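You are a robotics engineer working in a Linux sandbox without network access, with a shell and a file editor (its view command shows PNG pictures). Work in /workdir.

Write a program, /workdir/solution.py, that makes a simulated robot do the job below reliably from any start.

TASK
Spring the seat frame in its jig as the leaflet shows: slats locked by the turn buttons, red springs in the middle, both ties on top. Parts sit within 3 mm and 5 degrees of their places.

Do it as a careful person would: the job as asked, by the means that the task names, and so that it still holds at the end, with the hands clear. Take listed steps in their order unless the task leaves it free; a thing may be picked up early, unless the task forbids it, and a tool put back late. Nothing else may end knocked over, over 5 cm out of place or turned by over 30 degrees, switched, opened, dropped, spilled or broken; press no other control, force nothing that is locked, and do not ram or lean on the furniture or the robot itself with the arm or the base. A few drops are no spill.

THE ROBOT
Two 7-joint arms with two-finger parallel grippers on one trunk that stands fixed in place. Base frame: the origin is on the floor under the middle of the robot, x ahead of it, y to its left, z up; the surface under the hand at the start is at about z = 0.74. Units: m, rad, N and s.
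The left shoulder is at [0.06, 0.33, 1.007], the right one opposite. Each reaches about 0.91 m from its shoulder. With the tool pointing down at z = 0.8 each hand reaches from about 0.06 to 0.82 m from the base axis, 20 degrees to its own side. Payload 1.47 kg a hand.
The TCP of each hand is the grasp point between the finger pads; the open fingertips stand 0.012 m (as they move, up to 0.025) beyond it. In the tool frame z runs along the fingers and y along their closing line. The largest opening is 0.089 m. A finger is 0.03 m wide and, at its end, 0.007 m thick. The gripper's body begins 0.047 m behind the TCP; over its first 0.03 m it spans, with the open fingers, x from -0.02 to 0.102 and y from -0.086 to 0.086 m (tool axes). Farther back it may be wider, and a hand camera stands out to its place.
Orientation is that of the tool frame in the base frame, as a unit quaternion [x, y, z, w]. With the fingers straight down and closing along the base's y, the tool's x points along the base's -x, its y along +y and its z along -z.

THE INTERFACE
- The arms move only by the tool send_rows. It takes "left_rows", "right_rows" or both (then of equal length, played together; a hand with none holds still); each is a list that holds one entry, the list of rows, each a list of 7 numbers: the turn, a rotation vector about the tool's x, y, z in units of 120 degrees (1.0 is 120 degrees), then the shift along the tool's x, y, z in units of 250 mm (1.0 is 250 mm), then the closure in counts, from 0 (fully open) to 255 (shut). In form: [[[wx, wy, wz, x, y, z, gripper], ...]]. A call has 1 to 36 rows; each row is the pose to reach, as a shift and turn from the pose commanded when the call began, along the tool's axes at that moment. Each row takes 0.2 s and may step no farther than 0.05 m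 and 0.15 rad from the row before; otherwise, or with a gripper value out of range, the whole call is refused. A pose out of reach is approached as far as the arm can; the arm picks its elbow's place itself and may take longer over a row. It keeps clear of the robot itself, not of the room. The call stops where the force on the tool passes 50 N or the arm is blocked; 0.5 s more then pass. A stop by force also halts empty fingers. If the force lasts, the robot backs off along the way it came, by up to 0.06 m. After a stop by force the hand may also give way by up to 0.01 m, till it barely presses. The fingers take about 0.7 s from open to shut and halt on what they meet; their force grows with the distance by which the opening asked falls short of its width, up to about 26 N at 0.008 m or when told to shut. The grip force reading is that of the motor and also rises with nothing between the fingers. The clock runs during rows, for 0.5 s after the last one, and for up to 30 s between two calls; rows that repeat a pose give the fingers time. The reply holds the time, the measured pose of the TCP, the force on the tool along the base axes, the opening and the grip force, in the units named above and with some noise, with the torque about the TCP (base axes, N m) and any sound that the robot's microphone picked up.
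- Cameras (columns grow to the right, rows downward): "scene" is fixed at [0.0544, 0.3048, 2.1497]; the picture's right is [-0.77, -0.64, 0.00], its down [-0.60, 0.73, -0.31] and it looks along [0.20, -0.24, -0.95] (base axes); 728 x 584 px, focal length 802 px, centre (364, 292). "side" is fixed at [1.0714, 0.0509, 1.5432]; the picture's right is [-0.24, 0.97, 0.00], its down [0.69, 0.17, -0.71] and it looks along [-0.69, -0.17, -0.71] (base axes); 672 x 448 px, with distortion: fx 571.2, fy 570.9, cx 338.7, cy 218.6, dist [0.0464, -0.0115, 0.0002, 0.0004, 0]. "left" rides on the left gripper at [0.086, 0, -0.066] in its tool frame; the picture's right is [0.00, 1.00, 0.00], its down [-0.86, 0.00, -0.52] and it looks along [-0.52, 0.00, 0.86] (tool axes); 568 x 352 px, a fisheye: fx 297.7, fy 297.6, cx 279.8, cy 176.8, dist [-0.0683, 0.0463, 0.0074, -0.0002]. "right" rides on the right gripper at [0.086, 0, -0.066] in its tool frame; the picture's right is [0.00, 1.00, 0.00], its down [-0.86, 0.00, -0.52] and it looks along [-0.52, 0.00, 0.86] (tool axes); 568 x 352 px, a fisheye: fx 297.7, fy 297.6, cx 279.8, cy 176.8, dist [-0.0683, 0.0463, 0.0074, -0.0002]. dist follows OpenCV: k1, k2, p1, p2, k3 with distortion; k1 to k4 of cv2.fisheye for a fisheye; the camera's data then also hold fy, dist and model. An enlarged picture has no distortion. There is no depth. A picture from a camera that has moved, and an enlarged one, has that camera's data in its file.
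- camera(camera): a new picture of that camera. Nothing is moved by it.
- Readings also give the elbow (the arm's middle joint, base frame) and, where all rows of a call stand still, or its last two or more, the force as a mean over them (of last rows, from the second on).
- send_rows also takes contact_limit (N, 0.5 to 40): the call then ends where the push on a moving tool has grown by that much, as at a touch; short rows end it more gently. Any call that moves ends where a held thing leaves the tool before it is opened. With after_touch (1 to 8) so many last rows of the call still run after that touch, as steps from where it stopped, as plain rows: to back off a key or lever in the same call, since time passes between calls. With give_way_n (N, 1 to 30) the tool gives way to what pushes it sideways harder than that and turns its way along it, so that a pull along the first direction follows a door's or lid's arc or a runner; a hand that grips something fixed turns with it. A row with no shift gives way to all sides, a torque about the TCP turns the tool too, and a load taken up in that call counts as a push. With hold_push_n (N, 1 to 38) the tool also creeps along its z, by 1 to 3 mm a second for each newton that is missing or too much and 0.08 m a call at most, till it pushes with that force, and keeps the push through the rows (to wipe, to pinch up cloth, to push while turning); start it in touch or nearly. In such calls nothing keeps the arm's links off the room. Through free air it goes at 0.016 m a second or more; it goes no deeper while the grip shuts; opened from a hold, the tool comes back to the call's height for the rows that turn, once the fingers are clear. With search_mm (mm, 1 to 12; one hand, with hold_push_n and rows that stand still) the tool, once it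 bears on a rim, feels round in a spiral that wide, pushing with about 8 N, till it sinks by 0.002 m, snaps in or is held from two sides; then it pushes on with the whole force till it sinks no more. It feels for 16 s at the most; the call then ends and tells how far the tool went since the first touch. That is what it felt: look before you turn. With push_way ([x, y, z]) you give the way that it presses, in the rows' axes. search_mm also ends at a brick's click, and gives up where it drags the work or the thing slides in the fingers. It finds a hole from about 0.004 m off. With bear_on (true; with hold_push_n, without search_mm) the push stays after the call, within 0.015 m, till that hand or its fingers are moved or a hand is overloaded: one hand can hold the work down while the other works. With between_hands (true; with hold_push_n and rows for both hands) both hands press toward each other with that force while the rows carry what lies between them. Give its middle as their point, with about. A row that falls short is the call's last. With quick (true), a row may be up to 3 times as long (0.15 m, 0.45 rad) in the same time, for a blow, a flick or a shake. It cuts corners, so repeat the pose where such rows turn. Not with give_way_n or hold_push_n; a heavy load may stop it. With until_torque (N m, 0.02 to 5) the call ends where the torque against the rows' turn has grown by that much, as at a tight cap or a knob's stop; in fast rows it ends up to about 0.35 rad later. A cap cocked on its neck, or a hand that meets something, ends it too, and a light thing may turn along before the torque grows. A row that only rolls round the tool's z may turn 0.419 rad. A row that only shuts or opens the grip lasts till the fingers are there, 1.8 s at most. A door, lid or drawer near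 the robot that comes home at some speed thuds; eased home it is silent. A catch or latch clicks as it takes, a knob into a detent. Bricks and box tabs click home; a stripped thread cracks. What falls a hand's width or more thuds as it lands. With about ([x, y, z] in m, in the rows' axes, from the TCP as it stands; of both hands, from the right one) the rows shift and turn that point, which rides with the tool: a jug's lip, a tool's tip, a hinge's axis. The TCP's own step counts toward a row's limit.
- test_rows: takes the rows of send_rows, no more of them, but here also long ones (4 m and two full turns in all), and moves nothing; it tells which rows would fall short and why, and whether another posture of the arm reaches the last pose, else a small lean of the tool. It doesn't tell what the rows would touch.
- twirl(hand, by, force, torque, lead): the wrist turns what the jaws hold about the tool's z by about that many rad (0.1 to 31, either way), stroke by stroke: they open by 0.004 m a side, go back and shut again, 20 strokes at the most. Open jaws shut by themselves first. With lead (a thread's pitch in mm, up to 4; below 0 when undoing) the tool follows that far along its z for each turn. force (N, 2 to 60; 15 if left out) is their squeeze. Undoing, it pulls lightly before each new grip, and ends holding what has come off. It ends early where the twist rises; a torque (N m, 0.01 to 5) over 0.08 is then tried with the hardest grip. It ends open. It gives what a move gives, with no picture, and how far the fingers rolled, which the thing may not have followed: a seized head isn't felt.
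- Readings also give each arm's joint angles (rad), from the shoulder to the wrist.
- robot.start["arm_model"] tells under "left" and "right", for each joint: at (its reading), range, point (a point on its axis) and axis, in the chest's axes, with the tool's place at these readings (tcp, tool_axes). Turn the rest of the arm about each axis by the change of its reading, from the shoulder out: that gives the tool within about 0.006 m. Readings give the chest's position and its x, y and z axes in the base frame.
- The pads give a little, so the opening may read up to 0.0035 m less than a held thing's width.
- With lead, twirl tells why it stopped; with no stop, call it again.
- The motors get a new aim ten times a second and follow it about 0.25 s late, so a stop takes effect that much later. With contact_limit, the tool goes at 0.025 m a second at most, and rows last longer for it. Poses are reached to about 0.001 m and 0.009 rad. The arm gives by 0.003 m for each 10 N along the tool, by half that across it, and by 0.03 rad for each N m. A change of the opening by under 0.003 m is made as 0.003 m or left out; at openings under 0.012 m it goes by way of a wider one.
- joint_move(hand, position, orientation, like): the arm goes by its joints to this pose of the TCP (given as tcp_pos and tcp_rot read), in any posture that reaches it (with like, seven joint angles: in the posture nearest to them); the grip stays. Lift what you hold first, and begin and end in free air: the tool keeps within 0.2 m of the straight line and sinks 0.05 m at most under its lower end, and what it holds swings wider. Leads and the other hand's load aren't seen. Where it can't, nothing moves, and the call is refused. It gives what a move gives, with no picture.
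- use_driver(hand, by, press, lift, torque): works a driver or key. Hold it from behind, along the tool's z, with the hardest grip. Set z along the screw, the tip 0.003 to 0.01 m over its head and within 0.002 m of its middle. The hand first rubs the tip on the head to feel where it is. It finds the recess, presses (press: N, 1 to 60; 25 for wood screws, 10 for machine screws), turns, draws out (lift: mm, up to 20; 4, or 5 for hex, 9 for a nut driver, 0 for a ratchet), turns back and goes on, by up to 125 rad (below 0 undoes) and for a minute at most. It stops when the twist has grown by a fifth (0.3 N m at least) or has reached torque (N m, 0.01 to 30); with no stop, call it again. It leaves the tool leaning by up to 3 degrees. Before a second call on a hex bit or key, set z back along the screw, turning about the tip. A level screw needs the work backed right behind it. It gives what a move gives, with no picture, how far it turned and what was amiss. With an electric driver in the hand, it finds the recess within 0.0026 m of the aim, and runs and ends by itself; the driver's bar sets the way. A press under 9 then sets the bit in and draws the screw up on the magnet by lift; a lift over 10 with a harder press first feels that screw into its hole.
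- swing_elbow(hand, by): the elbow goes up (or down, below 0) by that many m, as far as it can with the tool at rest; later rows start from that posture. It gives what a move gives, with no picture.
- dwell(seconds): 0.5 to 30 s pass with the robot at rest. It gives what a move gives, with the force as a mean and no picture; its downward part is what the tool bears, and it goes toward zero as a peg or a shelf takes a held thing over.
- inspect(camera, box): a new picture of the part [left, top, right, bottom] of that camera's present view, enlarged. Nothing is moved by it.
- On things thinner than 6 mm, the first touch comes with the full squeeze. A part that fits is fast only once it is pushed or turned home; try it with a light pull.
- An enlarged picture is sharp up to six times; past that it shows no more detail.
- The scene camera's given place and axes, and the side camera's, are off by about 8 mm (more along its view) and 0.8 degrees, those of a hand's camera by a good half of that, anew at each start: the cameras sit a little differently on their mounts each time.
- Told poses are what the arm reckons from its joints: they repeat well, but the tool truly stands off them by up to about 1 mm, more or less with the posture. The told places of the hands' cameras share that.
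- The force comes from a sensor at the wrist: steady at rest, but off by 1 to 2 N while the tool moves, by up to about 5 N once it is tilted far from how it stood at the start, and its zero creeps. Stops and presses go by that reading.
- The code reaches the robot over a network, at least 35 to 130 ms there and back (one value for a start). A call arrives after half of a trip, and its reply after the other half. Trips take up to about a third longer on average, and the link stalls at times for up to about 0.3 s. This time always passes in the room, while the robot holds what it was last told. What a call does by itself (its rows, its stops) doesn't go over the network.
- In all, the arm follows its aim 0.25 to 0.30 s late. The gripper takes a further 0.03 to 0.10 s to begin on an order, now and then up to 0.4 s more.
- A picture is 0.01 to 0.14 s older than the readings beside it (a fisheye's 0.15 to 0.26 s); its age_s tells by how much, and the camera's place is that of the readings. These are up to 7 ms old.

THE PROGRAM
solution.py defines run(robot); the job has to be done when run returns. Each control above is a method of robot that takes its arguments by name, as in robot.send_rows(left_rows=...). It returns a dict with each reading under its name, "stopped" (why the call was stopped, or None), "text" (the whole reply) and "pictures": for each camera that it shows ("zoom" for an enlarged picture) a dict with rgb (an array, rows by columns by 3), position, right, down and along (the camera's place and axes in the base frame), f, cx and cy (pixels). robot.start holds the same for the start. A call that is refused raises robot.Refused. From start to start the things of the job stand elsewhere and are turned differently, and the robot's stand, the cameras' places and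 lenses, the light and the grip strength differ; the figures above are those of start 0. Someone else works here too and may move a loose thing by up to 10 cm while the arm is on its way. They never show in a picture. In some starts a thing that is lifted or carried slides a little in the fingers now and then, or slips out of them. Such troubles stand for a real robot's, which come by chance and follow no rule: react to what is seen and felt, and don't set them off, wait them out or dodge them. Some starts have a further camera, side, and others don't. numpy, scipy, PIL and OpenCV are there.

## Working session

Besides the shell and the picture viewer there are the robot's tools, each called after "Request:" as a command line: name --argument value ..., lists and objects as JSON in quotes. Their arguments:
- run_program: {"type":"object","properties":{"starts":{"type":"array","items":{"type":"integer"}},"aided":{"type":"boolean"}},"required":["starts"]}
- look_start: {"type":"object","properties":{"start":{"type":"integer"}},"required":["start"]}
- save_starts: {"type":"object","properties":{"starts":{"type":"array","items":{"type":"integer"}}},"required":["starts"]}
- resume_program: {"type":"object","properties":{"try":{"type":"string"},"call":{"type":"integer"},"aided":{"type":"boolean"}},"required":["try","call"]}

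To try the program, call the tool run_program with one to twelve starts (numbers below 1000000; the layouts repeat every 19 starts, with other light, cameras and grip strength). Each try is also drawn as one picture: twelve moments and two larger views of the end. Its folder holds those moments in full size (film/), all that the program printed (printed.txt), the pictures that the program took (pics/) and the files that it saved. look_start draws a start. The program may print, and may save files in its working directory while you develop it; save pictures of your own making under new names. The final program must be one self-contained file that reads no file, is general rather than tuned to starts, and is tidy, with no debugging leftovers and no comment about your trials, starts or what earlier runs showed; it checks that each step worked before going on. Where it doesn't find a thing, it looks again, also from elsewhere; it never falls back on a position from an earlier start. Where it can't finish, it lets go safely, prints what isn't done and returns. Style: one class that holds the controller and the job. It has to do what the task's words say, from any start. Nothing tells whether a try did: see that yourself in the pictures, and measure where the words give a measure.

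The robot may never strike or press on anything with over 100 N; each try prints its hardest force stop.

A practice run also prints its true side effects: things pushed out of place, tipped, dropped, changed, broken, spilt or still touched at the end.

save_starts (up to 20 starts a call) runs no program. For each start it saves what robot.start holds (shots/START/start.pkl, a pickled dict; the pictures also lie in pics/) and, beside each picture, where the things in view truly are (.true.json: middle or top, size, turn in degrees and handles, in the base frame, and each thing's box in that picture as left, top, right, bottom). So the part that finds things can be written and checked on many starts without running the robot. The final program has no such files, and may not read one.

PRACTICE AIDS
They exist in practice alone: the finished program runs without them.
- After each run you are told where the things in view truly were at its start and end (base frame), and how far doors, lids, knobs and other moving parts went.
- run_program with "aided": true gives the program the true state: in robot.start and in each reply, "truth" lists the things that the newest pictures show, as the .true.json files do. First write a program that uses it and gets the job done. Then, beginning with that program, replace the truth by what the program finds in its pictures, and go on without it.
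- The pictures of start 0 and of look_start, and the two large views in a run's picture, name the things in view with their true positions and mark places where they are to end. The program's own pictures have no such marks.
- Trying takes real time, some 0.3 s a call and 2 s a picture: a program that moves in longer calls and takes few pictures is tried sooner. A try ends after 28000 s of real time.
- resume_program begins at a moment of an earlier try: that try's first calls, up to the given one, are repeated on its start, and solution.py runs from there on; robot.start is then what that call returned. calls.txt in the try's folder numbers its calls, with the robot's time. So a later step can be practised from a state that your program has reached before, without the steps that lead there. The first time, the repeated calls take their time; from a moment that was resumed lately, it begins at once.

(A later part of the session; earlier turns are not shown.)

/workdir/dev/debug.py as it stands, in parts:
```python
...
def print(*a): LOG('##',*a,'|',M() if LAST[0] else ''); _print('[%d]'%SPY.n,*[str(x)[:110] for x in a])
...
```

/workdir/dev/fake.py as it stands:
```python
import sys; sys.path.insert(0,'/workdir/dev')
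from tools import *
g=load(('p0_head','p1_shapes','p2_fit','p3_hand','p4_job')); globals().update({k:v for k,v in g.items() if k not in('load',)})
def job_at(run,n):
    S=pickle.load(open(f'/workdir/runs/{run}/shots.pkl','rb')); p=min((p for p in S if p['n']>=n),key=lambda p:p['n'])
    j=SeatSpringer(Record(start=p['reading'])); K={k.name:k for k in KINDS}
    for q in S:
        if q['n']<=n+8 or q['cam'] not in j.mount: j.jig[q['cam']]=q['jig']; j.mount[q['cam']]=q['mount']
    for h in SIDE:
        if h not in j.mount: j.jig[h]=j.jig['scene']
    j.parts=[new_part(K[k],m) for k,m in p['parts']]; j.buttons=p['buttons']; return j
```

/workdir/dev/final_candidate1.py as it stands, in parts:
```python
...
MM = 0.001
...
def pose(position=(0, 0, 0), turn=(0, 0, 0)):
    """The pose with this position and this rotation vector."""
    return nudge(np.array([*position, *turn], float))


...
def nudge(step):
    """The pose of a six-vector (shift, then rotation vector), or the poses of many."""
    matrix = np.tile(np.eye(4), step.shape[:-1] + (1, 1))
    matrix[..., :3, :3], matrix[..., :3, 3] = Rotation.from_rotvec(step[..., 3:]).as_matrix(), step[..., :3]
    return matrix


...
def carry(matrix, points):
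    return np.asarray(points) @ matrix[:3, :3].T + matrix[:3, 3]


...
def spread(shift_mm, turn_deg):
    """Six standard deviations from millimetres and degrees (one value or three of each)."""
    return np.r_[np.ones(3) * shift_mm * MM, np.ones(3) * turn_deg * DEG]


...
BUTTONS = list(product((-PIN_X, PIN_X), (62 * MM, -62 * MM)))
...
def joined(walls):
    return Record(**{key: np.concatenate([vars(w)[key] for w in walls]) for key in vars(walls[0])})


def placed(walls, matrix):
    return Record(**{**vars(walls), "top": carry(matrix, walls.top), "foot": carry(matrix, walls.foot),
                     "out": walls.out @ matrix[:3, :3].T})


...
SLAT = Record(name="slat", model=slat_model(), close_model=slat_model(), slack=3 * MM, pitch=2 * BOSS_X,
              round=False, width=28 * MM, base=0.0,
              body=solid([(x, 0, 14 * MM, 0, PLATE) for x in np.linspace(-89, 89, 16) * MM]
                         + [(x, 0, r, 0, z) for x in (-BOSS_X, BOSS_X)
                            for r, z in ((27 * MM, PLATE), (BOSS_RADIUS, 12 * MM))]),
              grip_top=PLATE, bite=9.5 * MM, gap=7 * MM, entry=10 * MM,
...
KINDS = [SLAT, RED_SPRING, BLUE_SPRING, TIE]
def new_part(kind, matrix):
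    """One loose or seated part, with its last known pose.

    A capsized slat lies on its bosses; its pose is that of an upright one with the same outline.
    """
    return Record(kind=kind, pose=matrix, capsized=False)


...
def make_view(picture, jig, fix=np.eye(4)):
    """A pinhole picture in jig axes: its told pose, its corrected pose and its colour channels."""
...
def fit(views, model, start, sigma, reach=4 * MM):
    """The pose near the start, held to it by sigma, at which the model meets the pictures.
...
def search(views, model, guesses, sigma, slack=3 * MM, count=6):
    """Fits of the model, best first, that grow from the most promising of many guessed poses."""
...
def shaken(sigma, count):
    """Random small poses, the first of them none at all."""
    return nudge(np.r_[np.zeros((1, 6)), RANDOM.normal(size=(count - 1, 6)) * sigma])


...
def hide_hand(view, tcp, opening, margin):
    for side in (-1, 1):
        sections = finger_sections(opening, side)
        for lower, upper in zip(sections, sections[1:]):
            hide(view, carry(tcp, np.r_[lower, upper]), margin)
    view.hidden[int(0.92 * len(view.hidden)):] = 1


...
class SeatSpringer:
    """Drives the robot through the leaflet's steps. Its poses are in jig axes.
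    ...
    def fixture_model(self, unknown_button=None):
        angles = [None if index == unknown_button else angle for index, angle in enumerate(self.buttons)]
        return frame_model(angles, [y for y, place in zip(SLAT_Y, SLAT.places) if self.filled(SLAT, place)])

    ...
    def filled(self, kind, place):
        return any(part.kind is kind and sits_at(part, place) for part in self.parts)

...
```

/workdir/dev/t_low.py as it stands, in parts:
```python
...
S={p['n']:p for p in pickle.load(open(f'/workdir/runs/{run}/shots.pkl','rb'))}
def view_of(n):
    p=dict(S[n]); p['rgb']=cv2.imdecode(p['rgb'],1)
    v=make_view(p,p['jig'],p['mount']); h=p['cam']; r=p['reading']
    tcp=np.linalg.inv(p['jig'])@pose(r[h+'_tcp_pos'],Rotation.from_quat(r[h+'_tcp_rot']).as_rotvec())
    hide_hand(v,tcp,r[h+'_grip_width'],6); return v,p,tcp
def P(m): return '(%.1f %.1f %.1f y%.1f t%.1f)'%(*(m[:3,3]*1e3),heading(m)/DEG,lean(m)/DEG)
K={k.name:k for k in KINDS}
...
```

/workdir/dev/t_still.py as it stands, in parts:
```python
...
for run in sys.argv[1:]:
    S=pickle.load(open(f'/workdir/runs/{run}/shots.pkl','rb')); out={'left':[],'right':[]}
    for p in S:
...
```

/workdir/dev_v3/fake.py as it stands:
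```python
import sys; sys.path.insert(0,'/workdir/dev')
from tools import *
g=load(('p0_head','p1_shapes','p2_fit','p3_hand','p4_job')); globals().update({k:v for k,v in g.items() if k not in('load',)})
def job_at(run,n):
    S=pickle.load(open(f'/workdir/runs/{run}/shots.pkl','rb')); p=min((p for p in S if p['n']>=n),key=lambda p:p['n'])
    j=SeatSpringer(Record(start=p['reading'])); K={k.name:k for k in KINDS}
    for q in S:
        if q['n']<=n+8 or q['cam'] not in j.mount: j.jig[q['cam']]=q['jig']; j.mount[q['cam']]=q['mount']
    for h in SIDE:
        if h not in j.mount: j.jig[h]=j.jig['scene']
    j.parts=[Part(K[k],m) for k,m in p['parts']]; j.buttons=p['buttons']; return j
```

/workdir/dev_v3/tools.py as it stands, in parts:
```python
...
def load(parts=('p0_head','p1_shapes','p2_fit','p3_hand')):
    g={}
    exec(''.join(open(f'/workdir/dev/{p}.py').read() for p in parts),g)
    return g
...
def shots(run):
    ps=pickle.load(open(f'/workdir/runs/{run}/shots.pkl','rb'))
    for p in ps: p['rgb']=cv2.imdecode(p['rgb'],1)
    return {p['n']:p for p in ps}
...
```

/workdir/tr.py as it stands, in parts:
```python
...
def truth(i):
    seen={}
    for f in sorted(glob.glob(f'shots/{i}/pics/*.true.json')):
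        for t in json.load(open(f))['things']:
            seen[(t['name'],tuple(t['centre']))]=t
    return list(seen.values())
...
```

View /workdir/v/a.png

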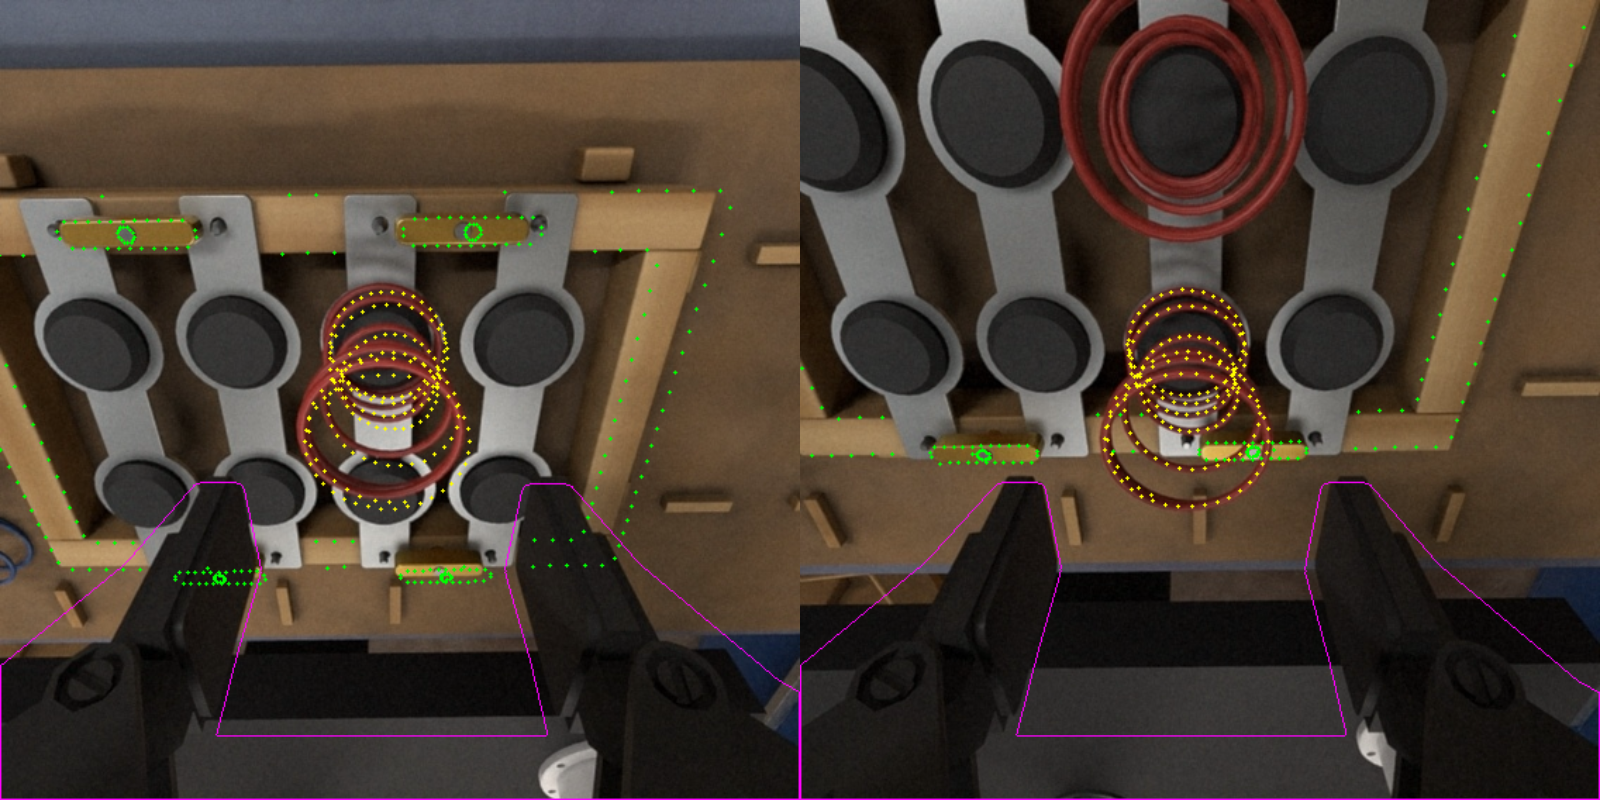

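```bash
cd /workdir && cat > dev/t_post.py <<'EOF'
import sys; sys.path.insert(0,'/workdir/dev')
from t_low import *
np.set_printoptions(precision=3,suppress=True,linewidth=200)
hand=sys.argv[2]
first=True
for n,p in S.items():
    if p['cam']!=hand or p['mount'] is None: continue
    v,p,tcp=view_of(n); j=job_at(run,n); j.parts=[new_part(K[k],m) for k,m in p['parts']]; j.buttons=p['buttons']
    r=p['reading']
    if first: print(list(r.keys())); first=False
    sg=spread(5,0.15)
    f=search([v],j.fixture_model(),shaken(sg,3000),sg,3*MM,3)[0]
    print(n,'tcp',P(tcp),'| frame',P(f.pose) if f.seen>.25 else '-','%.2f/%.2f'%(f.match,f.seen),'| j',np.array(r[hand+'_joint angles']).round(2))
EOF
python3 dev/t_post.py 036_start47 left
```

```text
['stopped', 'text', 't', 'left_tcp_pos', 'left_tcp_rot', 'left_contact_force', 'left_mean force', 'left_moment', 'left_grip_width', 'left_finger_force', 'left_joint angles', 'left_elbow', 'right_tcp_pos', 'right_tcp_rot', 'right_contact_force', 'right_mean force', 'right_moment', 'right_grip_width', 'right_finger_force', 'right_joint angles', 'right_elbow', 'chest position', 'chest axes']
41 tcp (-168.6 114.9 45.3 y-89.9 t179.8) | frame - 0.92/0.12 | j [-0.9  -0.37  1.7   2.41  0.55  0.75 -1.18]
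48 tcp (-0.1 92.6 45.6 y-0.0 t179.8) | frame (-13.3 5.8 -9.9 y-0.1 t0.3) 0.27/0.42 | j [-1.59 -0.89  1.95  1.79  0.92  1.14  0.04]
55 tcp (0.5 93.3 58.9 y-0.0 t179.8) | frame (0.1 -0.1 0.5 y0.1 t0.3) 0.80/0.38 | j [-1.58 -0.87  1.93  1.78  0.9   1.16  0.05]
111 tcp (-91.4 62.4 71.3 y0.1 t179.8) | frame (-0.5 -0.5 -1.9 y0.2 t0.3) 0.74/0.29 | j [-1.19 -0.95  1.69  1.99  1.03  1.24  0.09]
119 tcp (-90.8 61.7 66.8 y-90.0 t179.7) | frame - 0.63/0.24 | j [-1.26 -0.73  1.86  2.    0.82  1.07 -1.36]
122 tcp (-90.8 -62.3 72.6 y-0.0 t179.6) | frame - 0.87/0.25 | j [-1.36 -1.06  1.83  1.56  1.05  1.35  0.34]
130 tcp (-90.9 -62.9 66.2 y-90.3 t179.8) | frame (0.1 -1.0 0.4 y0.0 t0.3) 0.58/0.45 | j [-1.41 -0.94  1.99  1.58  0.89  1.23 -1.17]
169 tcp (34.4 225.3 104.9 y4.9 t179.7) | frame - 0.86/0.08 | j [-0.55  0.47  1.03  1.93 -0.48  1.01  0.78]
175 tcp (41.6 -30.7 107.5 y-0.4 t179.7) | frame (-1.0 2.7 -4.6 y-0.1 t0.5) 0.76/0.55 | j [ 0.27  0.92  0.82  1.13 -0.64  1.33  1.01]
182 tcp (41.5 -29.9 130.6 y-0.5 t179.5) | frame (-1.2 3.1 -4.7 y-0.0 t0.4) 0.79/0.59 | j [ 0.27  0.9   0.84  1.1  -0.64  1.38  1.  ]
196 tcp (-38.6 224.8 106.5 y-1.6 t179.4) | frame - 0.88/0.18 | j [-1.35 -0.31  1.71  2.21  0.4   0.92  0.09]
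202 tcp (-42.2 -31.4 106.3 y-0.3 t179.8) | frame (-0.4 -1.2 0.3 y-0.2 t0.1) 0.69/0.36 | j [-1.61 -0.78  2.15  1.51  0.67  1.22  0.43]
212 tcp (-42.8 -30.6 130.8 y-0.7 t179.3) | frame (-0.6 -1.0 0.6 y-0.3 t0.1) 0.76/0.40 | j [-1.6  -0.74  2.14  1.5   0.64  1.25  0.43]
215 tcp (94.1 310.9 106.4 y1.6 t179.5) | frame - 0.64/0.08 | j [-2.08 -0.65  2.06  1.76  0.63  1.12 -0.2 ]
221 tcp (41.4 30.5 106.0 y59.8 t179.7) | frame (-0.8 -0.8 1.2 y-0.2 t0.3) 0.80/0.59 | j [-1.78 -0.94  2.01  1.38  0.84  1.35  1.26]
228 tcp (41.6 28.5 129.8 y59.8 t178.6) | frame (-0.6 -0.9 1.2 y-0.3 t0.4) 0.79/0.71 | j [-1.81 -0.92  2.01  1.3   0.8   1.42  1.29]
231 tcp (-150.9 308.9 107.9 y61.2 t179.5) | frame - 1.00/0.03 | j [-0.74 -0.76  1.01  2.62  0.72  1.1   0.8 ]
237 tcp (-42.6 31.2 106.5 y59.8 t179.7) | frame (-0.9 -1.3 -0.4 y-0.1 t0.4) 0.71/0.58 | j [-1.43 -0.83  1.87  1.73  0.84  1.25  1.26]
243 tcp (-43.4 28.3 129.7 y60.2 t179.4) | frame (-1.7 -1.3 -0.5 y-0.1 t0.3) 0.61/0.71 | j [-1.43 -0.82  1.83  1.67  0.81  1.31  1.3 ]
271 tcp (108.2 225.9 103.4 y-1.4 t179.8) | frame - 0.81/0.08 | j [-0.3   0.64  0.8   1.6  -0.5   1.11  0.59]
278 tcp (-42.4 -93.3 106.2 y60.1 t179.6) | frame (-1.5 2.8 -5.2 y0.0 t0.3) 0.73/0.40 | j [ 0.46  0.81  0.67  1.24 -0.49  1.24  2.18]
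285 tcp (-43.9 -94.0 130.1 y60.0 t179.5) | frame (-1.7 2.8 -4.9 y-0.1 t0.3) 0.61/0.43 | j [ 0.48  0.78  0.66  1.22 -0.47  1.29  2.17]
294 tcp (12.4 310.7 106.0 y-2.0 t179.3) | frame - 1.00/0.04 | j [-0.76  0.22  1.    2.13 -0.23  0.89  0.34]
300 tcp (41.9 92.4 105.4 y-60.0 t179.9) | frame (-1.2 1.7 -2.9 y-0.1 t0.4) 0.65/0.40 | j [-0.18  0.73  1.    1.59 -0.65  1.18 -0.09]
307 tcp (41.3 94.9 129.3 y-60.0 t179.2) | frame (-1.7 2.4 -5.4 y-0.3 t0.3) 0.61/0.42 | j [-0.19  0.7   1.01  1.57 -0.6   1.22 -0.12]
316 tcp (44.4 95.1 131.0 y59.9 t178.9) | frame (-1.1 -0.9 0.3 y-0.2 t0.2) 0.62/0.52 | j [-1.74 -0.88  1.89  1.51  0.83  1.38  1.13]
319 tcp (-68.3 310.7 104.1 y57.5 t179.4) | frame - 1.00/0.04 | j [-1.2  -0.66  1.35  2.37  0.76  1.07  0.67]
362 tcp (-51.7 270.6 105.6 y-2.4 t179.5) | frame - 1.00/0.06 | j [-1.1  -0.21  1.4   2.32  0.28  0.87  0.08]
376 tcp (-51.5 231.2 105.6 y4.3 t179.1) | frame - 0.81/0.19 | j [-1.22 -0.38  1.57  2.26  0.49  0.93  0.12]
382 tcp (-42.4 92.5 105.9 y59.8 t179.5) | frame (-1.2 -1.0 0.3 y0.1 t0.3) 0.47/0.52 | j [-1.38 -0.74  1.8   1.9   0.79  1.18  1.17]
389 tcp (-43.9 92.6 129.6 y59.8 t179.7) | frame (-1.6 -0.8 -0.2 y0.3 t0.1) 0.43/0.70 | j [-1.35 -0.72  1.75  1.88  0.76  1.22  1.18]
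398 tcp (-17.7 394.4 53.7 y-0.3 t179.5) | frame - 0.00/0.00 | j [-0.81  0.15  0.85  2.34 -0.18  0.7   0.17]
405 tcp (43.6 -0.5 132.6 y-89.8 t179.8) | frame (-1.0 2.5 -4.3 y-0.3 t0.3) 0.58/0.65 | j [ 0.14  0.88  0.94  1.21 -0.69  1.37 -0.55]
412 tcp (40.1 -0.3 148.8 y-90.0 t179.6) | frame (-1.1 2.2 -3.5 y-0.2 t0.2) 0.63/0.65 | j [ 0.13  0.86  0.98  1.21 -0.69  1.4  -0.55]
425 tcp (-100.8 418.8 221.1 y-0.3 t150.1) | frame - 0.14/0.08 | j [-0.64 -0.94  0.55  2.75  0.75  0.83 -0.59]
428 tcp (-99.9 220.4 219.2 y0.1 t150.0) | frame (-1.1 -1.3 -2.9 y-0.0 t0.2) 0.56/0.42 | j [-0.53 -1.03  0.98  2.56  0.84  0.87 -0.06]
431 tcp (-99.4 19.8 219.9 y0.3 t150.0) | frame (-0.2 -0.9 -2.3 y-0.3 t0.1) 0.56/0.83 | j [-0.76 -1.03  1.36  2.06  0.83  0.99  0.34]
```

```bash
cd /workdir && nproc && ls runs/*/shots.pkl | sed 's/runs\///; s/\/shots.pkl//' | tr '\n' ' ' && cat > dev/t_j2.py <<'EOF'
import sys,pickle,glob,numpy as np
for f in sorted(glob.glob('/workdir/runs/0[23]*/shots.pkl')):
    try: S=pickle.load(open(f,'rb'))
    except Exception as e: continue
    o=[]
    for h in('left','right'):
        J=[p['reading'][h+'_joint angles'] for p in S if p['cam']==h and h+'_joint angles' in p['reading']]
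        o.append(''.join('+' if j[1]>0 else '.' for j in J))
    print(f.split('/')[-2],*o)
EOF
python3 dev/t_j2.py | tail -60
```

```text
2
005_start1 007_start1 008_start0 008_start1 008_start10 008_start14 008_start17 008_start3 008_start5 008_start7 008_start8 008_start9 009_start0 010_start2 011_start0 011_start16 011_start3 011_start7 013_start0 013_start14 013_start16 013_start3 013_start4 013_start5 013_start6 013_start9 014_start0 014_start10 014_start11 014_start12 014_start14 014_start2 014_start4 014_start8 015_start13 015_start15 015_start17 016_start1 016_start13 016_start17 016_start18 017_start1 017_start13 017_start17 017_start18 018_start1 019_start17 020_start18 021_start18 022_start13 023_start18 024_start13 025_start1 025_start13 025_start17 025_start18 026_start0 026_start10 026_start16 026_start18 026_start3 026_start7 027_start10 028_start10 029_start10 030_start16 031_start16 032_start10 033_start21 033_start22 033_start23 033_start29 033_start35 033_start37 034_start22 036_start41 036_start47 020_start18  +++
021_start18 .. ....
022_start13 ++ ....
023_start18 .++++++ 
024_start13 +++..++ 
025_start1 ....+.............++++++++++++..+++++++++++++++++++++++ ....++++++++++++.++++++
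025_start13 .....++++.......++++++++.++++++++++..++++.++ ....+....+++++++.....+++.......++++
025_start17 ................+.+++.....++..+....+++..++++....++++ ....+........++++++++++.....++....+.++
025_start18 ....+.......++++.+ ........++++++++++++..............++++++........................................................................
026_start0 .........................++++++++.......++++++..++ ........+.++++++++++..+++.++.....+.......
026_start10 ......+.+.+.+.................+++++.+++++++++..+.+++++++++++...+++++++++++.. ....+++++++++++...+++........++++
026_start16 ....+.......++++++++++++++++++++++...+++++++ ......+++++++++++++.................++++++
026_start18 ....+... ........+++++++
026_start3 ....+++ .....+++++++
026_start7 ........++++++++++ ........+....++++++++++........+++++++..............+++
027_start10  
028_start10  
029_start10  
030_start16  .
031_start16 +++ ..++++++
032_start10 ...++ ++++++
033_start21 ......................+++.......++...+++............................................ ....+++++++++++...++..............................................
033_start22 ....+.......+++++++++++++++.+++++.+++ .........++++++++++......++.+++.......++++...
033_start23 .............++......++++++++........+....+++++....++++ ....+++++++++....+.....+.++
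033_start29 ......+++.........++++++++............+.++++++.+++++++.. ....++++++++++....++++
033_start35 ........+++....+++++++++++++++++++++++ ..........+++++.........++++..............++++...........++++
033_start37 ..........+++....+++++++...+++++++++ .......+++++...+++++++...+++.......+++++++++++
034_start22  
036_start41 ....+++....+++++++++++++++++++++ .......++++++++++............+++
036_start47 ...........+++.........++++++......+++... .....+++++++++++++...++....
```

```bash
cd /workdir && cat > dev/t_frame.py <<'EOF'
import sys; sys.path.insert(0,'/workdir/dev')
from fake import *
K={k.name:k for k in KINDS}
def V(x): return '['+' '.join('%4.1f'%(v*1e3) for v in x)+']'
def cases(run):
    S={p['n']:p for p in pickle.load(open(f'/workdir/runs/{run}/shots.pkl','rb'))}
    L=open(f'/workdir/runs/{run}/log.txt').read().split('\n')
    for i,l in enumerate(L):
        if '  frame [' in l:
            n=int(l[1:].split()[0])
            if n not in S or S[n]['mount'] is None: continue
            p=dict(S[n]); p['rgb']=cv2.imdecode(p['rgb'],1); h=p['cam']; r=p['reading']
            v=make_view(p,p['jig'],p['mount'])
            tcp=np.linalg.inv(p['jig'])@pose(r[h+'_tcp_pos'],Rotation.from_quat(r[h+'_tcp_rot']).as_rotvec())
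            hide_hand(v,tcp,r[h+'_grip_width'],6)
            j=SeatSpringer(Record(start=r)); j.parts=[new_part(K[k],m) for k,m in p['parts']]; j.buttons=list(p['buttons'])
            ub=None
            if any('  button' in x and x.startswith('[%d '%n) for x in L[i:i+3]):
                ub=int(np.argmin([np.hypot(*(tcp[:2,3]-b)) for b in BUTTONS]))
            logged=np.array([float(x) for x in l.split('frame [')[1].strip(']').split()])*1e-3
            yield n,h,v,j,ub,logged,r[h+'_joint angles'][1],p
if __name__=='__main__':
  for run in sys.argv[1:]:
    print(run)
    for n,h,v,j,ub,logged,j2,p in cases(run):
        m=j.fixture_model(ub); sigma=spread((1,1,0.6),(0.08,0.08,0.25))
        t=fit([v],m,nudge(logged),sigma,1.2*MM)
        sg=spread(3,(0.1,0.1,0.3))
        w=search([v],m,shaken(sg,3000),sg,2*MM,3)[0]
        d=np.linalg.norm(w.pose[:3,3]-logged[:3])
        if d>1.3*MM: print('  ',n,h[0],'+' if j2>0 else '.',(p['load'] or ['-'])[0][:4],'logged',V(logged[:3]),'%.2f'%t.match,'wide',V(w.pose[:3,3]),'%.2f seen %.2f'%(w.match,w.seen),'<<<' if w.match>t.match+0.08 else '')
EOF
(OMP_NUM_THREADS=1 python3 dev/t_frame.py 036_start47 036_start41 033_start21 033_start22 033_start23 033_start29 > /tmp/f1.txt &  OMP_NUM_THREADS=1 python3 dev/t_frame.py 033_start35 033_start37 026_start0 026_start10 026_start16 026_start7 025_start13 025_start17 > /tmp/f2.txt; wait); cat /tmp/f1.txt /tmp/f2.txt
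```

```text
036_start47
   119 l . - logged [-0.2 -1.0 -0.5] 1.00 wide [-0.0  0.6 -2.1] 1.00 seen 0.16 
   175 l + red  logged [ 0.3 -0.3 -0.2] 0.41 wide [-1.0  2.4 -5.3] 0.71 seen 0.55 <<<
   182 l + - logged [ 0.0  0.3 -0.2] 0.43 wide [-1.1  3.4 -4.2] 0.75 seen 0.59 <<<
   278 l + blue logged [-1.0 -1.1 -0.1] 0.04 wide [-2.2  2.9 -5.3] 0.67 seen 0.40 <<<
   285 l + - logged [-1.0 -1.1 -0.1] 0.08 wide [-1.4  2.9 -5.3] 0.60 seen 0.43 <<<
   300 l + blue logged [-1.1  0.2 -0.5] 0.50 wide [-1.2  1.7 -3.3] 0.63 seen 0.40 <<<
   307 l + - logged [-1.2  0.4 -0.4] 0.47 wide [-1.8  1.6 -3.0] 0.70 seen 0.42 <<<
   405 l + tie logged [-1.3 -0.9 -0.1] 0.27 wide [-1.3  2.3 -3.9] 0.57 seen 0.65 <<<
   412 l + - logged [-1.5 -0.5 -0.4] 0.35 wide [-1.0  2.2 -3.5] 0.59 seen 0.65 <<<
   446 r . tie logged [-0.2 -1.1  0.3] 0.40 wide [-1.1 -1.7 -3.0] 0.39 seen 0.67 
   456 r . - logged [-0.7 -1.2  0.3] 0.39 wide [-3.8 -2.8 -11.2] 0.42 seen 0.66 
036_start41
   53 r . - logged [-0.3 -0.0 -0.1] 0.76 wide [ 0.2 -0.9  0.7] 0.55 seen 0.26 
   85 r + slat logged [-0.0  0.1 -0.1] 0.59 wide [-8.8  1.4  0.7] 0.22 seen 0.28 
   128 l . - logged [-0.0  0.3 -0.3] 1.00 wide [ 0.0 -0.7  0.8] 1.00 seen 0.15 
   159 r + - logged [ 0.4  0.4 -0.0] 0.80 wide [ 3.9  0.8 -4.3] 0.44 seen 0.21 
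   170 r + - logged [ 0.2  0.4 -0.1] 0.86 wide [ 0.4 -3.5 -1.8] 0.70 seen 0.16 
   278 r . blue logged [ 0.0  0.5 -0.3] 0.55 wide [-1.3  0.8 -3.1] 0.40 seen 0.43 
   286 r . - logged [ 0.2  0.2  0.1] 0.59 wide [-3.0  9.0 -6.4] 0.26 seen 0.59 
   303 l + - logged [-0.5  0.7 -1.3] 0.87 wide [-1.7  0.4 -3.1] 0.87 seen 0.05 
   351 l + blue logged [-0.6  0.8 -1.5] 0.54 wide [-1.3  2.2 -3.7] 0.42 seen 0.42 
   396 l + tie logged [-0.8  0.6 -1.4] 0.39 wide [-3.9  8.2 -11.5] 0.41 seen 0.64 
   406 l + - logged [-0.5  0.7 -1.3] 0.34 wide [-4.8  1.5 -17.4] 0.37 seen 0.64 
033_start21
   125 r + slat logged [ 0.2  0.2  0.2] 0.62 wide [-6.5  1.1  1.6] 0.19 seen 0.27 
   169 l . - logged [-0.0 -0.1  0.1] 0.95 wide [-1.2  0.1 -1.6] 0.91 seen 0.18 
   556 l . - logged [ 0.6 -0.1 -0.2] 0.52 wide [ 1.0 -0.9  1.2] 0.41 seen 0.46 
033_start22
   61 l . slat logged [-0.2  0.0 -0.4] 0.68 wide [ 3.6 -1.7 -6.4] 0.39 seen 0.15 
   95 r . slat logged [-0.3 -0.3  0.2] 0.74 wide [-0.1 11.6  0.5] 0.23 seen 0.31 
   196 r + - logged [-0.3  0.0  0.1] 0.81 wide [-1.0 -0.6 -1.1] 0.43 seen 0.24 
   261 l + - logged [-0.5 -0.4 -0.0] 0.71 wide [-5.5  7.7 -7.3] 0.39 seen 0.38 
   460 l . - logged [-0.6 -0.5 -0.3] 0.00 wide [-3.4  5.7 -5.8] 0.00 seen 0.00 
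   515 l + blue logged [-0.6 -0.6 -0.2] 0.70 wide [-0.7 -4.2 10.3] 0.46 seen 0.38 
   636 r . - logged [-0.4 -0.8  0.3] 0.36 wide [-2.4 -0.4 -7.7] 0.41 seen 0.63 
033_start23
   61 l . slat logged [-0.3  0.3 -0.4] 0.76 wide [ 2.6 -2.8 -3.6] 0.52 seen 0.27 
   103 l . - logged [-0.3 -1.1  0.1] 0.36 wide [ 7.5 -1.0 -9.3] 0.07 seen 0.20 
   119 l . - logged [-0.2 -0.5 -0.0] 0.25 wide [-7.3  0.9  4.1] 0.26 seen 0.07 
   134 l . - logged [-0.2 -0.5 -0.0] 0.39 wide [ 6.4  6.4 -6.6] 0.14 seen 0.10 
   175 r + slat logged [-0.5  0.2  0.2] 0.69 wide [-1.5 -1.4 -2.1] 0.58 seen 0.27 
   244 l . - logged [-0.6 -0.1  0.3] 1.00 wide [-0.7  1.3 -0.9] 1.00 seen 0.16 
   319 l + red  logged [-0.0 -0.5  0.7] 0.65 wide [-0.4  0.3 -0.7] 0.53 seen 0.68 
   654 l + - logged [ 0.5 -0.5  0.3] 0.34 wide [ 4.2  1.3 -11.8] 0.35 seen 0.66 
033_start29
   85 l . - logged [-0.2  0.7 -0.6] 0.39 wide [-1.6  9.1  2.9] 0.15 seen 0.34 
   92 l . slat logged [-0.3  0.3 -0.6] 0.62 wide [ 0.3  3.7 -4.3] 0.11 seen 0.31 
   123 r + slat logged [ 0.0  0.2 -0.5] 0.64 wide [-0.3 -1.6  0.2] 0.40 seen 0.33 
   196 r + - logged [-0.8  1.4 -0.2] 0.78 wide [ 0.4  0.2 -1.6] 0.45 seen 0.25 
   207 r + - logged [-1.3  0.7 -0.1] 0.90 wide [-1.1  2.2  1.4] 0.97 seen 0.16 
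   403 l + blue logged [-1.8  1.1 -0.2] 0.37 wide [ 0.2  0.6  3.4] 0.40 seen 0.46 
   413 l + - logged [-1.9  1.4 -0.0] 0.43 wide [ 1.3  1.4 -0.2] 0.32 seen 0.53 
   595 l . tie logged [-1.0  1.1 -0.5] 0.36 wide [ 2.2  6.9  9.5] 0.15 seen 0.55 
   604 l . - logged [-1.1  0.9 -0.3] 0.35 wide [-3.8 -6.1 -9.5] 0.26 seen 0.65 
033_start35
   144 r + - logged [-0.2  0.2 -0.0] 0.47 wide [-5.5  2.8  1.8] 0.81 seen 0.09 <<<
   219 l + - logged [-0.1 -0.1  0.1] 0.67 wide [-3.7 -1.9 -0.5] 0.89 seen 0.06 <<<
   230 r . slat logged [-1.0 -0.0  0.1] 0.62 wide [-0.5  7.2  6.2] 0.23 seen 0.29 
   299 r + - logged [-1.4 -0.3 -0.7] 0.83 wide [ 0.4 -1.2 -0.1] 0.46 seen 0.34 
   302 r + - logged [-1.0 -0.2 -0.3] 0.84 wide [-0.4  0.8  0.7] 0.64 seen 0.18 
   354 l + - logged [-1.3 -0.1 -0.3] 0.77 wide [-4.0  7.5 -8.3] 0.31 seen 0.20 
   543 r . red  logged [-0.7  0.4  0.0] 0.58 wide [-1.6  1.4 -0.5] 0.47 seen 0.45 
   550 r . - logged [-0.9  0.5  0.0] 0.65 wide [-3.4  3.9 -4.1] 0.36 seen 0.56 
   586 r . - logged [-1.0  0.4  0.3] 0.45 wide [-2.0  0.7 -1.3] 0.37 seen 0.65 
   695 l + blue logged [-1.2 -0.1 -0.1] 0.53 wide [ 1.0 -4.1  3.6] 0.57 seen 0.30 
   723 r + - logged [-1.4  0.8  0.2] 0.55 wide [-3.6  2.9 -3.8] 0.63 seen 0.20 <<<
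   731 r + tie logged [-1.5  0.3 -0.1] 0.54 wide [ 0.8  0.0 -9.4] 0.29 seen 0.64 
   738 r + - logged [-1.3  0.5 -0.1] 0.66 wide [ 1.5 -0.7 -10.0] 0.47 seen 0.65 
   763 l + tie logged [-1.4 -0.2 -0.4] 0.37 wide [-2.9  3.6 -5.1] 0.34 seen 0.64 
   772 l + - logged [-1.7 -0.2 -0.1] 0.38 wide [-5.0  1.2 -11.3] 0.40 seen 0.66 
033_start37
   169 r . slat logged [-0.1  0.3 -0.6] 0.64 wide [-0.1 -8.7 -1.3] 0.23 seen 0.31 
   178 r . - logged [-0.1  0.4 -0.3] 0.68 wide [-0.5 -1.3  0.3] 0.53 seen 0.39 
   612 l + tie logged [-0.0 -0.0 -0.1] 0.36 wide [-1.9  5.0 -5.6] 0.40 seen 0.66 
   621 l + - logged [-0.2 -0.1  0.0] 0.38 wide [-3.7  1.8 -13.0] 0.42 seen 0.66 
026_start0
   88 l . - logged [ 0.0  0.0  0.0] 0.69 wide [-0.9 -3.6 -5.8] 0.46 seen 0.07 
   102 l . - logged [-0.0  0.2 -0.2] 0.72 wide [-7.4 -3.9 -9.7] 0.25 seen 0.27 
   116 l . - logged [-0.0  0.1 -0.1] 0.83 wide [-2.1 -0.6 -1.0] 0.77 seen 0.11 
   254 r + - logged [-0.4 -0.2  0.3] 0.98 wide [-0.4 -1.1 -0.7] 0.93 seen 0.17 
   337 r . - logged [-0.2 -0.4  0.2] 0.67 wide [-1.3  0.4 -1.1] 0.57 seen 0.71 
   399 r + - logged [-0.1 -0.5 -0.1] 0.91 wide [ 2.1  1.5 -10.0] 0.89 seen 0.13 
   725 l + - logged [-0.1 -0.9  0.0] 0.67 wide [-1.4  2.2 -2.9] 0.44 seen 0.66 
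   759 r . - logged [-0.4 -0.6 -0.2] 0.43 wide [-3.1  0.6 -9.9] 0.44 seen 0.66 
026_start10
   236 l . slat logged [ 0.4 -0.2 -0.1] 0.51 wide [-2.7 -1.9 -6.2] 0.32 seen 0.24 
   267 l . slat logged [ 0.6  0.4 -0.0] 0.62 wide [-2.9  0.0 -0.4] 0.26 seen 0.22 
   347 r + - logged [ 1.0 -0.1  0.1] 0.76 wide [ 2.9 -3.7 -4.8] 0.40 seen 0.27 
   358 r + - logged [ 0.2 -0.0  0.1] 1.00 wide [-0.2 -3.4 -2.7] 0.82 seen 0.18 
   430 l + - logged [-0.1  0.2  0.0] 0.65 wide [-1.5 -2.6 -3.4] 0.54 seen 0.36 
   579 r . - logged [ 0.4  0.0  0.3] 0.65 wide [-0.5  0.5 -0.8] 0.55 seen 0.68 
   947 l . tie logged [ 0.0 -0.2  0.2] 0.34 wide [-1.0 -2.4 -3.1] 0.33 seen 0.61 
   956 l . - logged [-0.3  0.0  0.3] 0.31 wide [-4.7 -2.9 -14.0] 0.35 seen 0.63 
026_start16
   61 l . slat logged [ 0.0 -0.1 -0.0] 0.85 wide [-0.4  0.6 -1.3] 0.86 seen 0.20 
   208 r + - logged [-1.0 -0.1 -1.2] 0.91 wide [ 1.2 -0.4 -2.1] 0.33 seen 0.24 
   219 r + - logged [-1.2 -0.2 -0.9] 1.00 wide [-1.0  0.7  0.1] 0.95 seen 0.17 
   264 l + red  logged [-0.9 -0.7 -0.1] 0.78 wide [ 1.9  1.3  2.7] 0.53 seen 0.36 
   433 l + - logged [-1.0 -0.9  0.0] 1.00 wide [-0.9 -2.4 -4.6] 1.00 seen 0.04 
   494 l + - logged [-1.0 -0.9  0.0] 1.00 wide [ 0.8 -0.7 -0.7] 1.00 seen 0.05 
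   625 r + - logged [-1.3 -0.5 -0.8] 0.66 wide [-1.3 -1.2 -2.2] 0.48 seen 0.65 
   650 l + tie logged [-0.8 -1.0 -0.1] 0.45 wide [-2.6 -0.2 -6.1] 0.39 seen 0.64 
   657 l + - logged [-1.2 -0.7 -0.0] 0.44 wide [-3.5  0.5 -9.0] 0.44 seen 0.64 
026_start7
   54 r . - logged [ 0.0  0.0  0.0] 0.24 wide [13.4 -0.1  0.2] 0.24 seen 0.24 
   292 l + - logged [-0.3 -0.1 -0.0] 0.94 wide [-2.0  0.8 -3.0] 1.00 seen 0.07 
   547 r + - logged [-0.5 -0.1  0.0] 0.42 wide [ 2.1 -7.6 -9.3] 0.39 seen 0.65 
025_start13
   123 r . slat logged [-0.4 -0.3  0.1] 0.61 wide [-0.4 -2.2  0.7] 0.45 seen 0.32 
   184 l . - logged [-0.2  0.5 -0.0] 0.93 wide [-1.4  0.7 -1.2] 0.89 seen 0.21 
   213 r + - logged [-0.3  0.3  0.2] 0.81 wide [-1.5 -2.5 -3.7] 0.35 seen 0.25 
   486 l + - logged [ 0.3  1.8 -0.1] 0.57 wide [ 2.5 -0.9  4.7] 0.40 seen 0.47 
   536 l + blue logged [ 0.1  1.3 -0.1] 0.70 wide [ 1.5  0.6 -1.4] 0.58 seen 0.41 
   616 l + - logged [ 0.1  1.6 -0.2] 0.39 wide [-2.9  3.1 -10.4] 0.41 seen 0.66 
025_start17
   118 r . - logged [-0.1  0.6 -0.2] 0.53 wide [-0.1 -2.5 -0.3] 0.35 seen 0.26 
   160 r . slat logged [ 0.2  0.5 -0.5] 0.55 wide [-2.4  2.3 -6.4] 0.41 seen 0.25 
   166 r . - logged [ 0.6  0.4  0.4] 0.77 wide [ 0.1  0.8 -1.1] 0.62 seen 0.37 
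   219 r + - logged [ 0.8  1.0  0.5] 0.79 wide [-0.6 -1.7 -3.2] 0.36 seen 0.27 
   230 r + - logged [ 0.2  0.9  0.1] 0.91 wide [-0.1 -0.1 -0.8] 0.87 seen 0.18 
   478 l . - logged [ 0.5  0.5 -0.1] 0.45 wide [-0.8  0.8 -1.1] 0.38 seen 0.64 
   537 l + - logged [ 0.4 -0.2  0.5] 0.53 wide [ 2.2 -2.6  4.4] 0.45 seen 0.50 
   737 l + - logged [ 0.7  0.3 -0.1] 0.38 wide [-3.5 -4.2  8.9] 0.17 seen 0.63 
```

```bash
cd /workdir && cat > dev/t_frame2.py <<'EOF'
import sys,time; sys.path.insert(0,'/workdir/dev')
from t_frame import *
rng=np.random.default_rng(1)
SIG=spread((1,1,0.6),(0.08,0.08,0.25)); LOOSE=spread(3,(0.08,0.08,0.25))
CORN=[pose(np.array(c)*MM) for c in product((-3,3),repeat=3)]
def phase(j,p,ub):
    if ub is not None: return 'button'
    n=(p['load'] or [None])[0] or p['parts'][-1][0]
    return n[-6:]+('+' if p['load'] else '')
def model_of(j,ub,slats):
    m=j.fixture_model(ub)
    if slats: m=joined([m]+[placed(SLAT.model,pl) for pl in SLAT.places if j.filled(SLAT,pl)])
    return m
res=[]
for run in sys.argv[2:]:
    for n,h,v,j,ub,logged,j2,p in cases(run):
        ph=phase(j,p,ub); truth=nudge(logged); row=dict(run=run,n=n,ph=ph)
        r=p['reading']; tcp=np.linalg.inv(p['jig'])@pose(r[h+'_tcp_pos'],Rotation.from_quat(r[h+'_tcp_rot']).as_rotvec())
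        at=np.r_[tcp[:2,3],0]
        d=rng.normal(size=3); d*=5.5*MM/np.linalg.norm(d)
        for slats in (0,1):
            m=model_of(j,ub,slats)
            for inj in (0,1):
                e=truth@pose(d*inj)
                t=fit([v],m,e,SIG)
                w=max((fit([v],m,e@c,LOOSE,3*MM) for c in CORN),key=lambda f:f.match)
                row[slats,inj]=(t.match,t.seen,carry(t.pose,at)-carry(truth,at),w.match,w.seen,carry(w.pose,at)-carry(truth,at))
        res.append(row)
pickle.dump(res,open(sys.argv[1],'wb'))
EOF
time (OMP_NUM_THREADS=1 python3 dev/t_frame2.py /tmp/r1.pkl 036_start47 036_start41 033_start21 033_start22 033_start23 033_start29 &  OMP_NUM_THREADS=1 python3 dev/t_frame2.py /tmp/r2.pkl 033_start35 033_start37 026_start0 026_start10 026_start16 026_start7 025_start13 025_start17; wait)
cat > dev/t_frame3.py <<'EOF'
import pickle,numpy as np
R=pickle.load(open('/tmp/r1.pkl','rb'))+pickle.load(open('/tmp/r2.pkl','rb'))
R=[r for r in R if r['run']!='036_start47']
ok=lambda e:np.hypot(*e[:2])<1.3e-3 and abs(e[2])<2e-3
for ph in sorted(set(r['ph'] for r in R)):
    Q=[r for r in R if r['ph']==ph]; print(ph,len(Q))
    for s in (0,1):
        o='   slats=%d base match %.2f seen %.2f okbase %.2f tightrec %.2f |'%(s,np.median([r[s,0][0] for r in Q]),np.median([r[s,0][1] for r in Q]),np.mean([ok(r[s,0][2]) for r in Q]),np.mean([ok(r[s,1][2]) for r in Q]))
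        for gain in (0.06,0.12,0.2):
            pick=lambda x:x[5] if x[3]>x[0]+gain and x[4]>0.15 else x[2]
            o+=' g%.2f harm %d rec %.2f'%(gain,sum(ok(r[s,0][2]) and not ok(pick(r[s,0])) for r in Q),np.mean([ok(pick(r[s,1])) for r in Q]))
        print(o)
EOF
python3 dev/t_frame3.py
```

```text
button 104
   slats=0 base match 0.90 seen 0.18 okbase 1.00 tightrec 0.00 | g0.06 harm 1 rec 0.88 g0.12 harm 0 rec 0.88 g0.20 harm 0 rec 0.88
   slats=1 base match 0.86 seen 0.33 okbase 1.00 tightrec 0.81 | g0.06 harm 0 rec 1.00 g0.12 harm 0 rec 0.99 g0.20 harm 0 rec 0.99
slat 82
   slats=0 base match 0.79 seen 0.33 okbase 0.99 tightrec 0.00 | g0.06 harm 0 rec 0.90 g0.12 harm 0 rec 0.89 g0.20 harm 0 rec 0.88
   slats=1 base match 0.82 seen 0.48 okbase 0.98 tightrec 0.51 | g0.06 harm 0 rec 0.89 g0.12 harm 0 rec 0.87 g0.20 harm 0 rec 0.85
slat+ 53
   slats=0 base match 0.68 seen 0.26 okbase 1.00 tightrec 0.00 | g0.06 harm 0 rec 0.96 g0.12 harm 0 rec 0.94 g0.20 harm 0 rec 0.94
   slats=1 base match 0.78 seen 0.31 okbase 1.00 tightrec 0.15 | g0.06 harm 0 rec 0.98 g0.12 harm 0 rec 0.98 g0.20 harm 0 rec 0.96
spring 142
   slats=0 base match 0.75 seen 0.51 okbase 1.00 tightrec 0.00 | g0.06 harm 0 rec 0.92 g0.12 harm 0 rec 0.92 g0.20 harm 0 rec 0.89
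   slats=1 base match 0.60 seen 0.73 okbase 1.00 tightrec 0.46 | g0.06 harm 0 rec 0.93 g0.12 harm 0 rec 0.92 g0.20 harm 0 rec 0.83
spring+ 105
   slats=0 base match 0.70 seen 0.47 okbase 1.00 tightrec 0.00 | g0.06 harm 1 rec 0.98 g0.12 harm 0 rec 0.97 g0.20 harm 0 rec 0.92
   slats=1 base match 0.60 seen 0.65 okbase 1.00 tightrec 0.45 | g0.06 harm 0 rec 0.97 g0.12 harm 0 rec 0.95 g0.20 harm 0 rec 0.86
tie 25
   slats=0 base match 0.55 seen 0.63 okbase 1.00 tightrec 0.00 | g0.06 harm 0 rec 0.88 g0.12 harm 0 rec 0.76 g0.20 harm 0 rec 0.68
   slats=1 base match 0.36 seen 0.84 okbase 0.96 tightrec 0.00 | g0.06 harm 0 rec 0.92 g0.12 harm 0 rec 0.76 g0.20 harm 0 rec 0.20
tie+ 24
   slats=0 base match 0.53 seen 0.61 okbase 1.00 tightrec 0.00 | g0.06 harm 0 rec 0.92 g0.12 harm 0 rec 0.88 g0.20 harm 0 rec 0.71
   slats=1 base match 0.30 seen 0.80 okbase 1.00 tightrec 0.04 | g0.06 harm 0 rec 0.92 g0.12 harm 0 rec 0.62 g0.20 harm 0 rec 0.17
real	2m38.031s
user	4m21.815s
sys	0m0.490s
```

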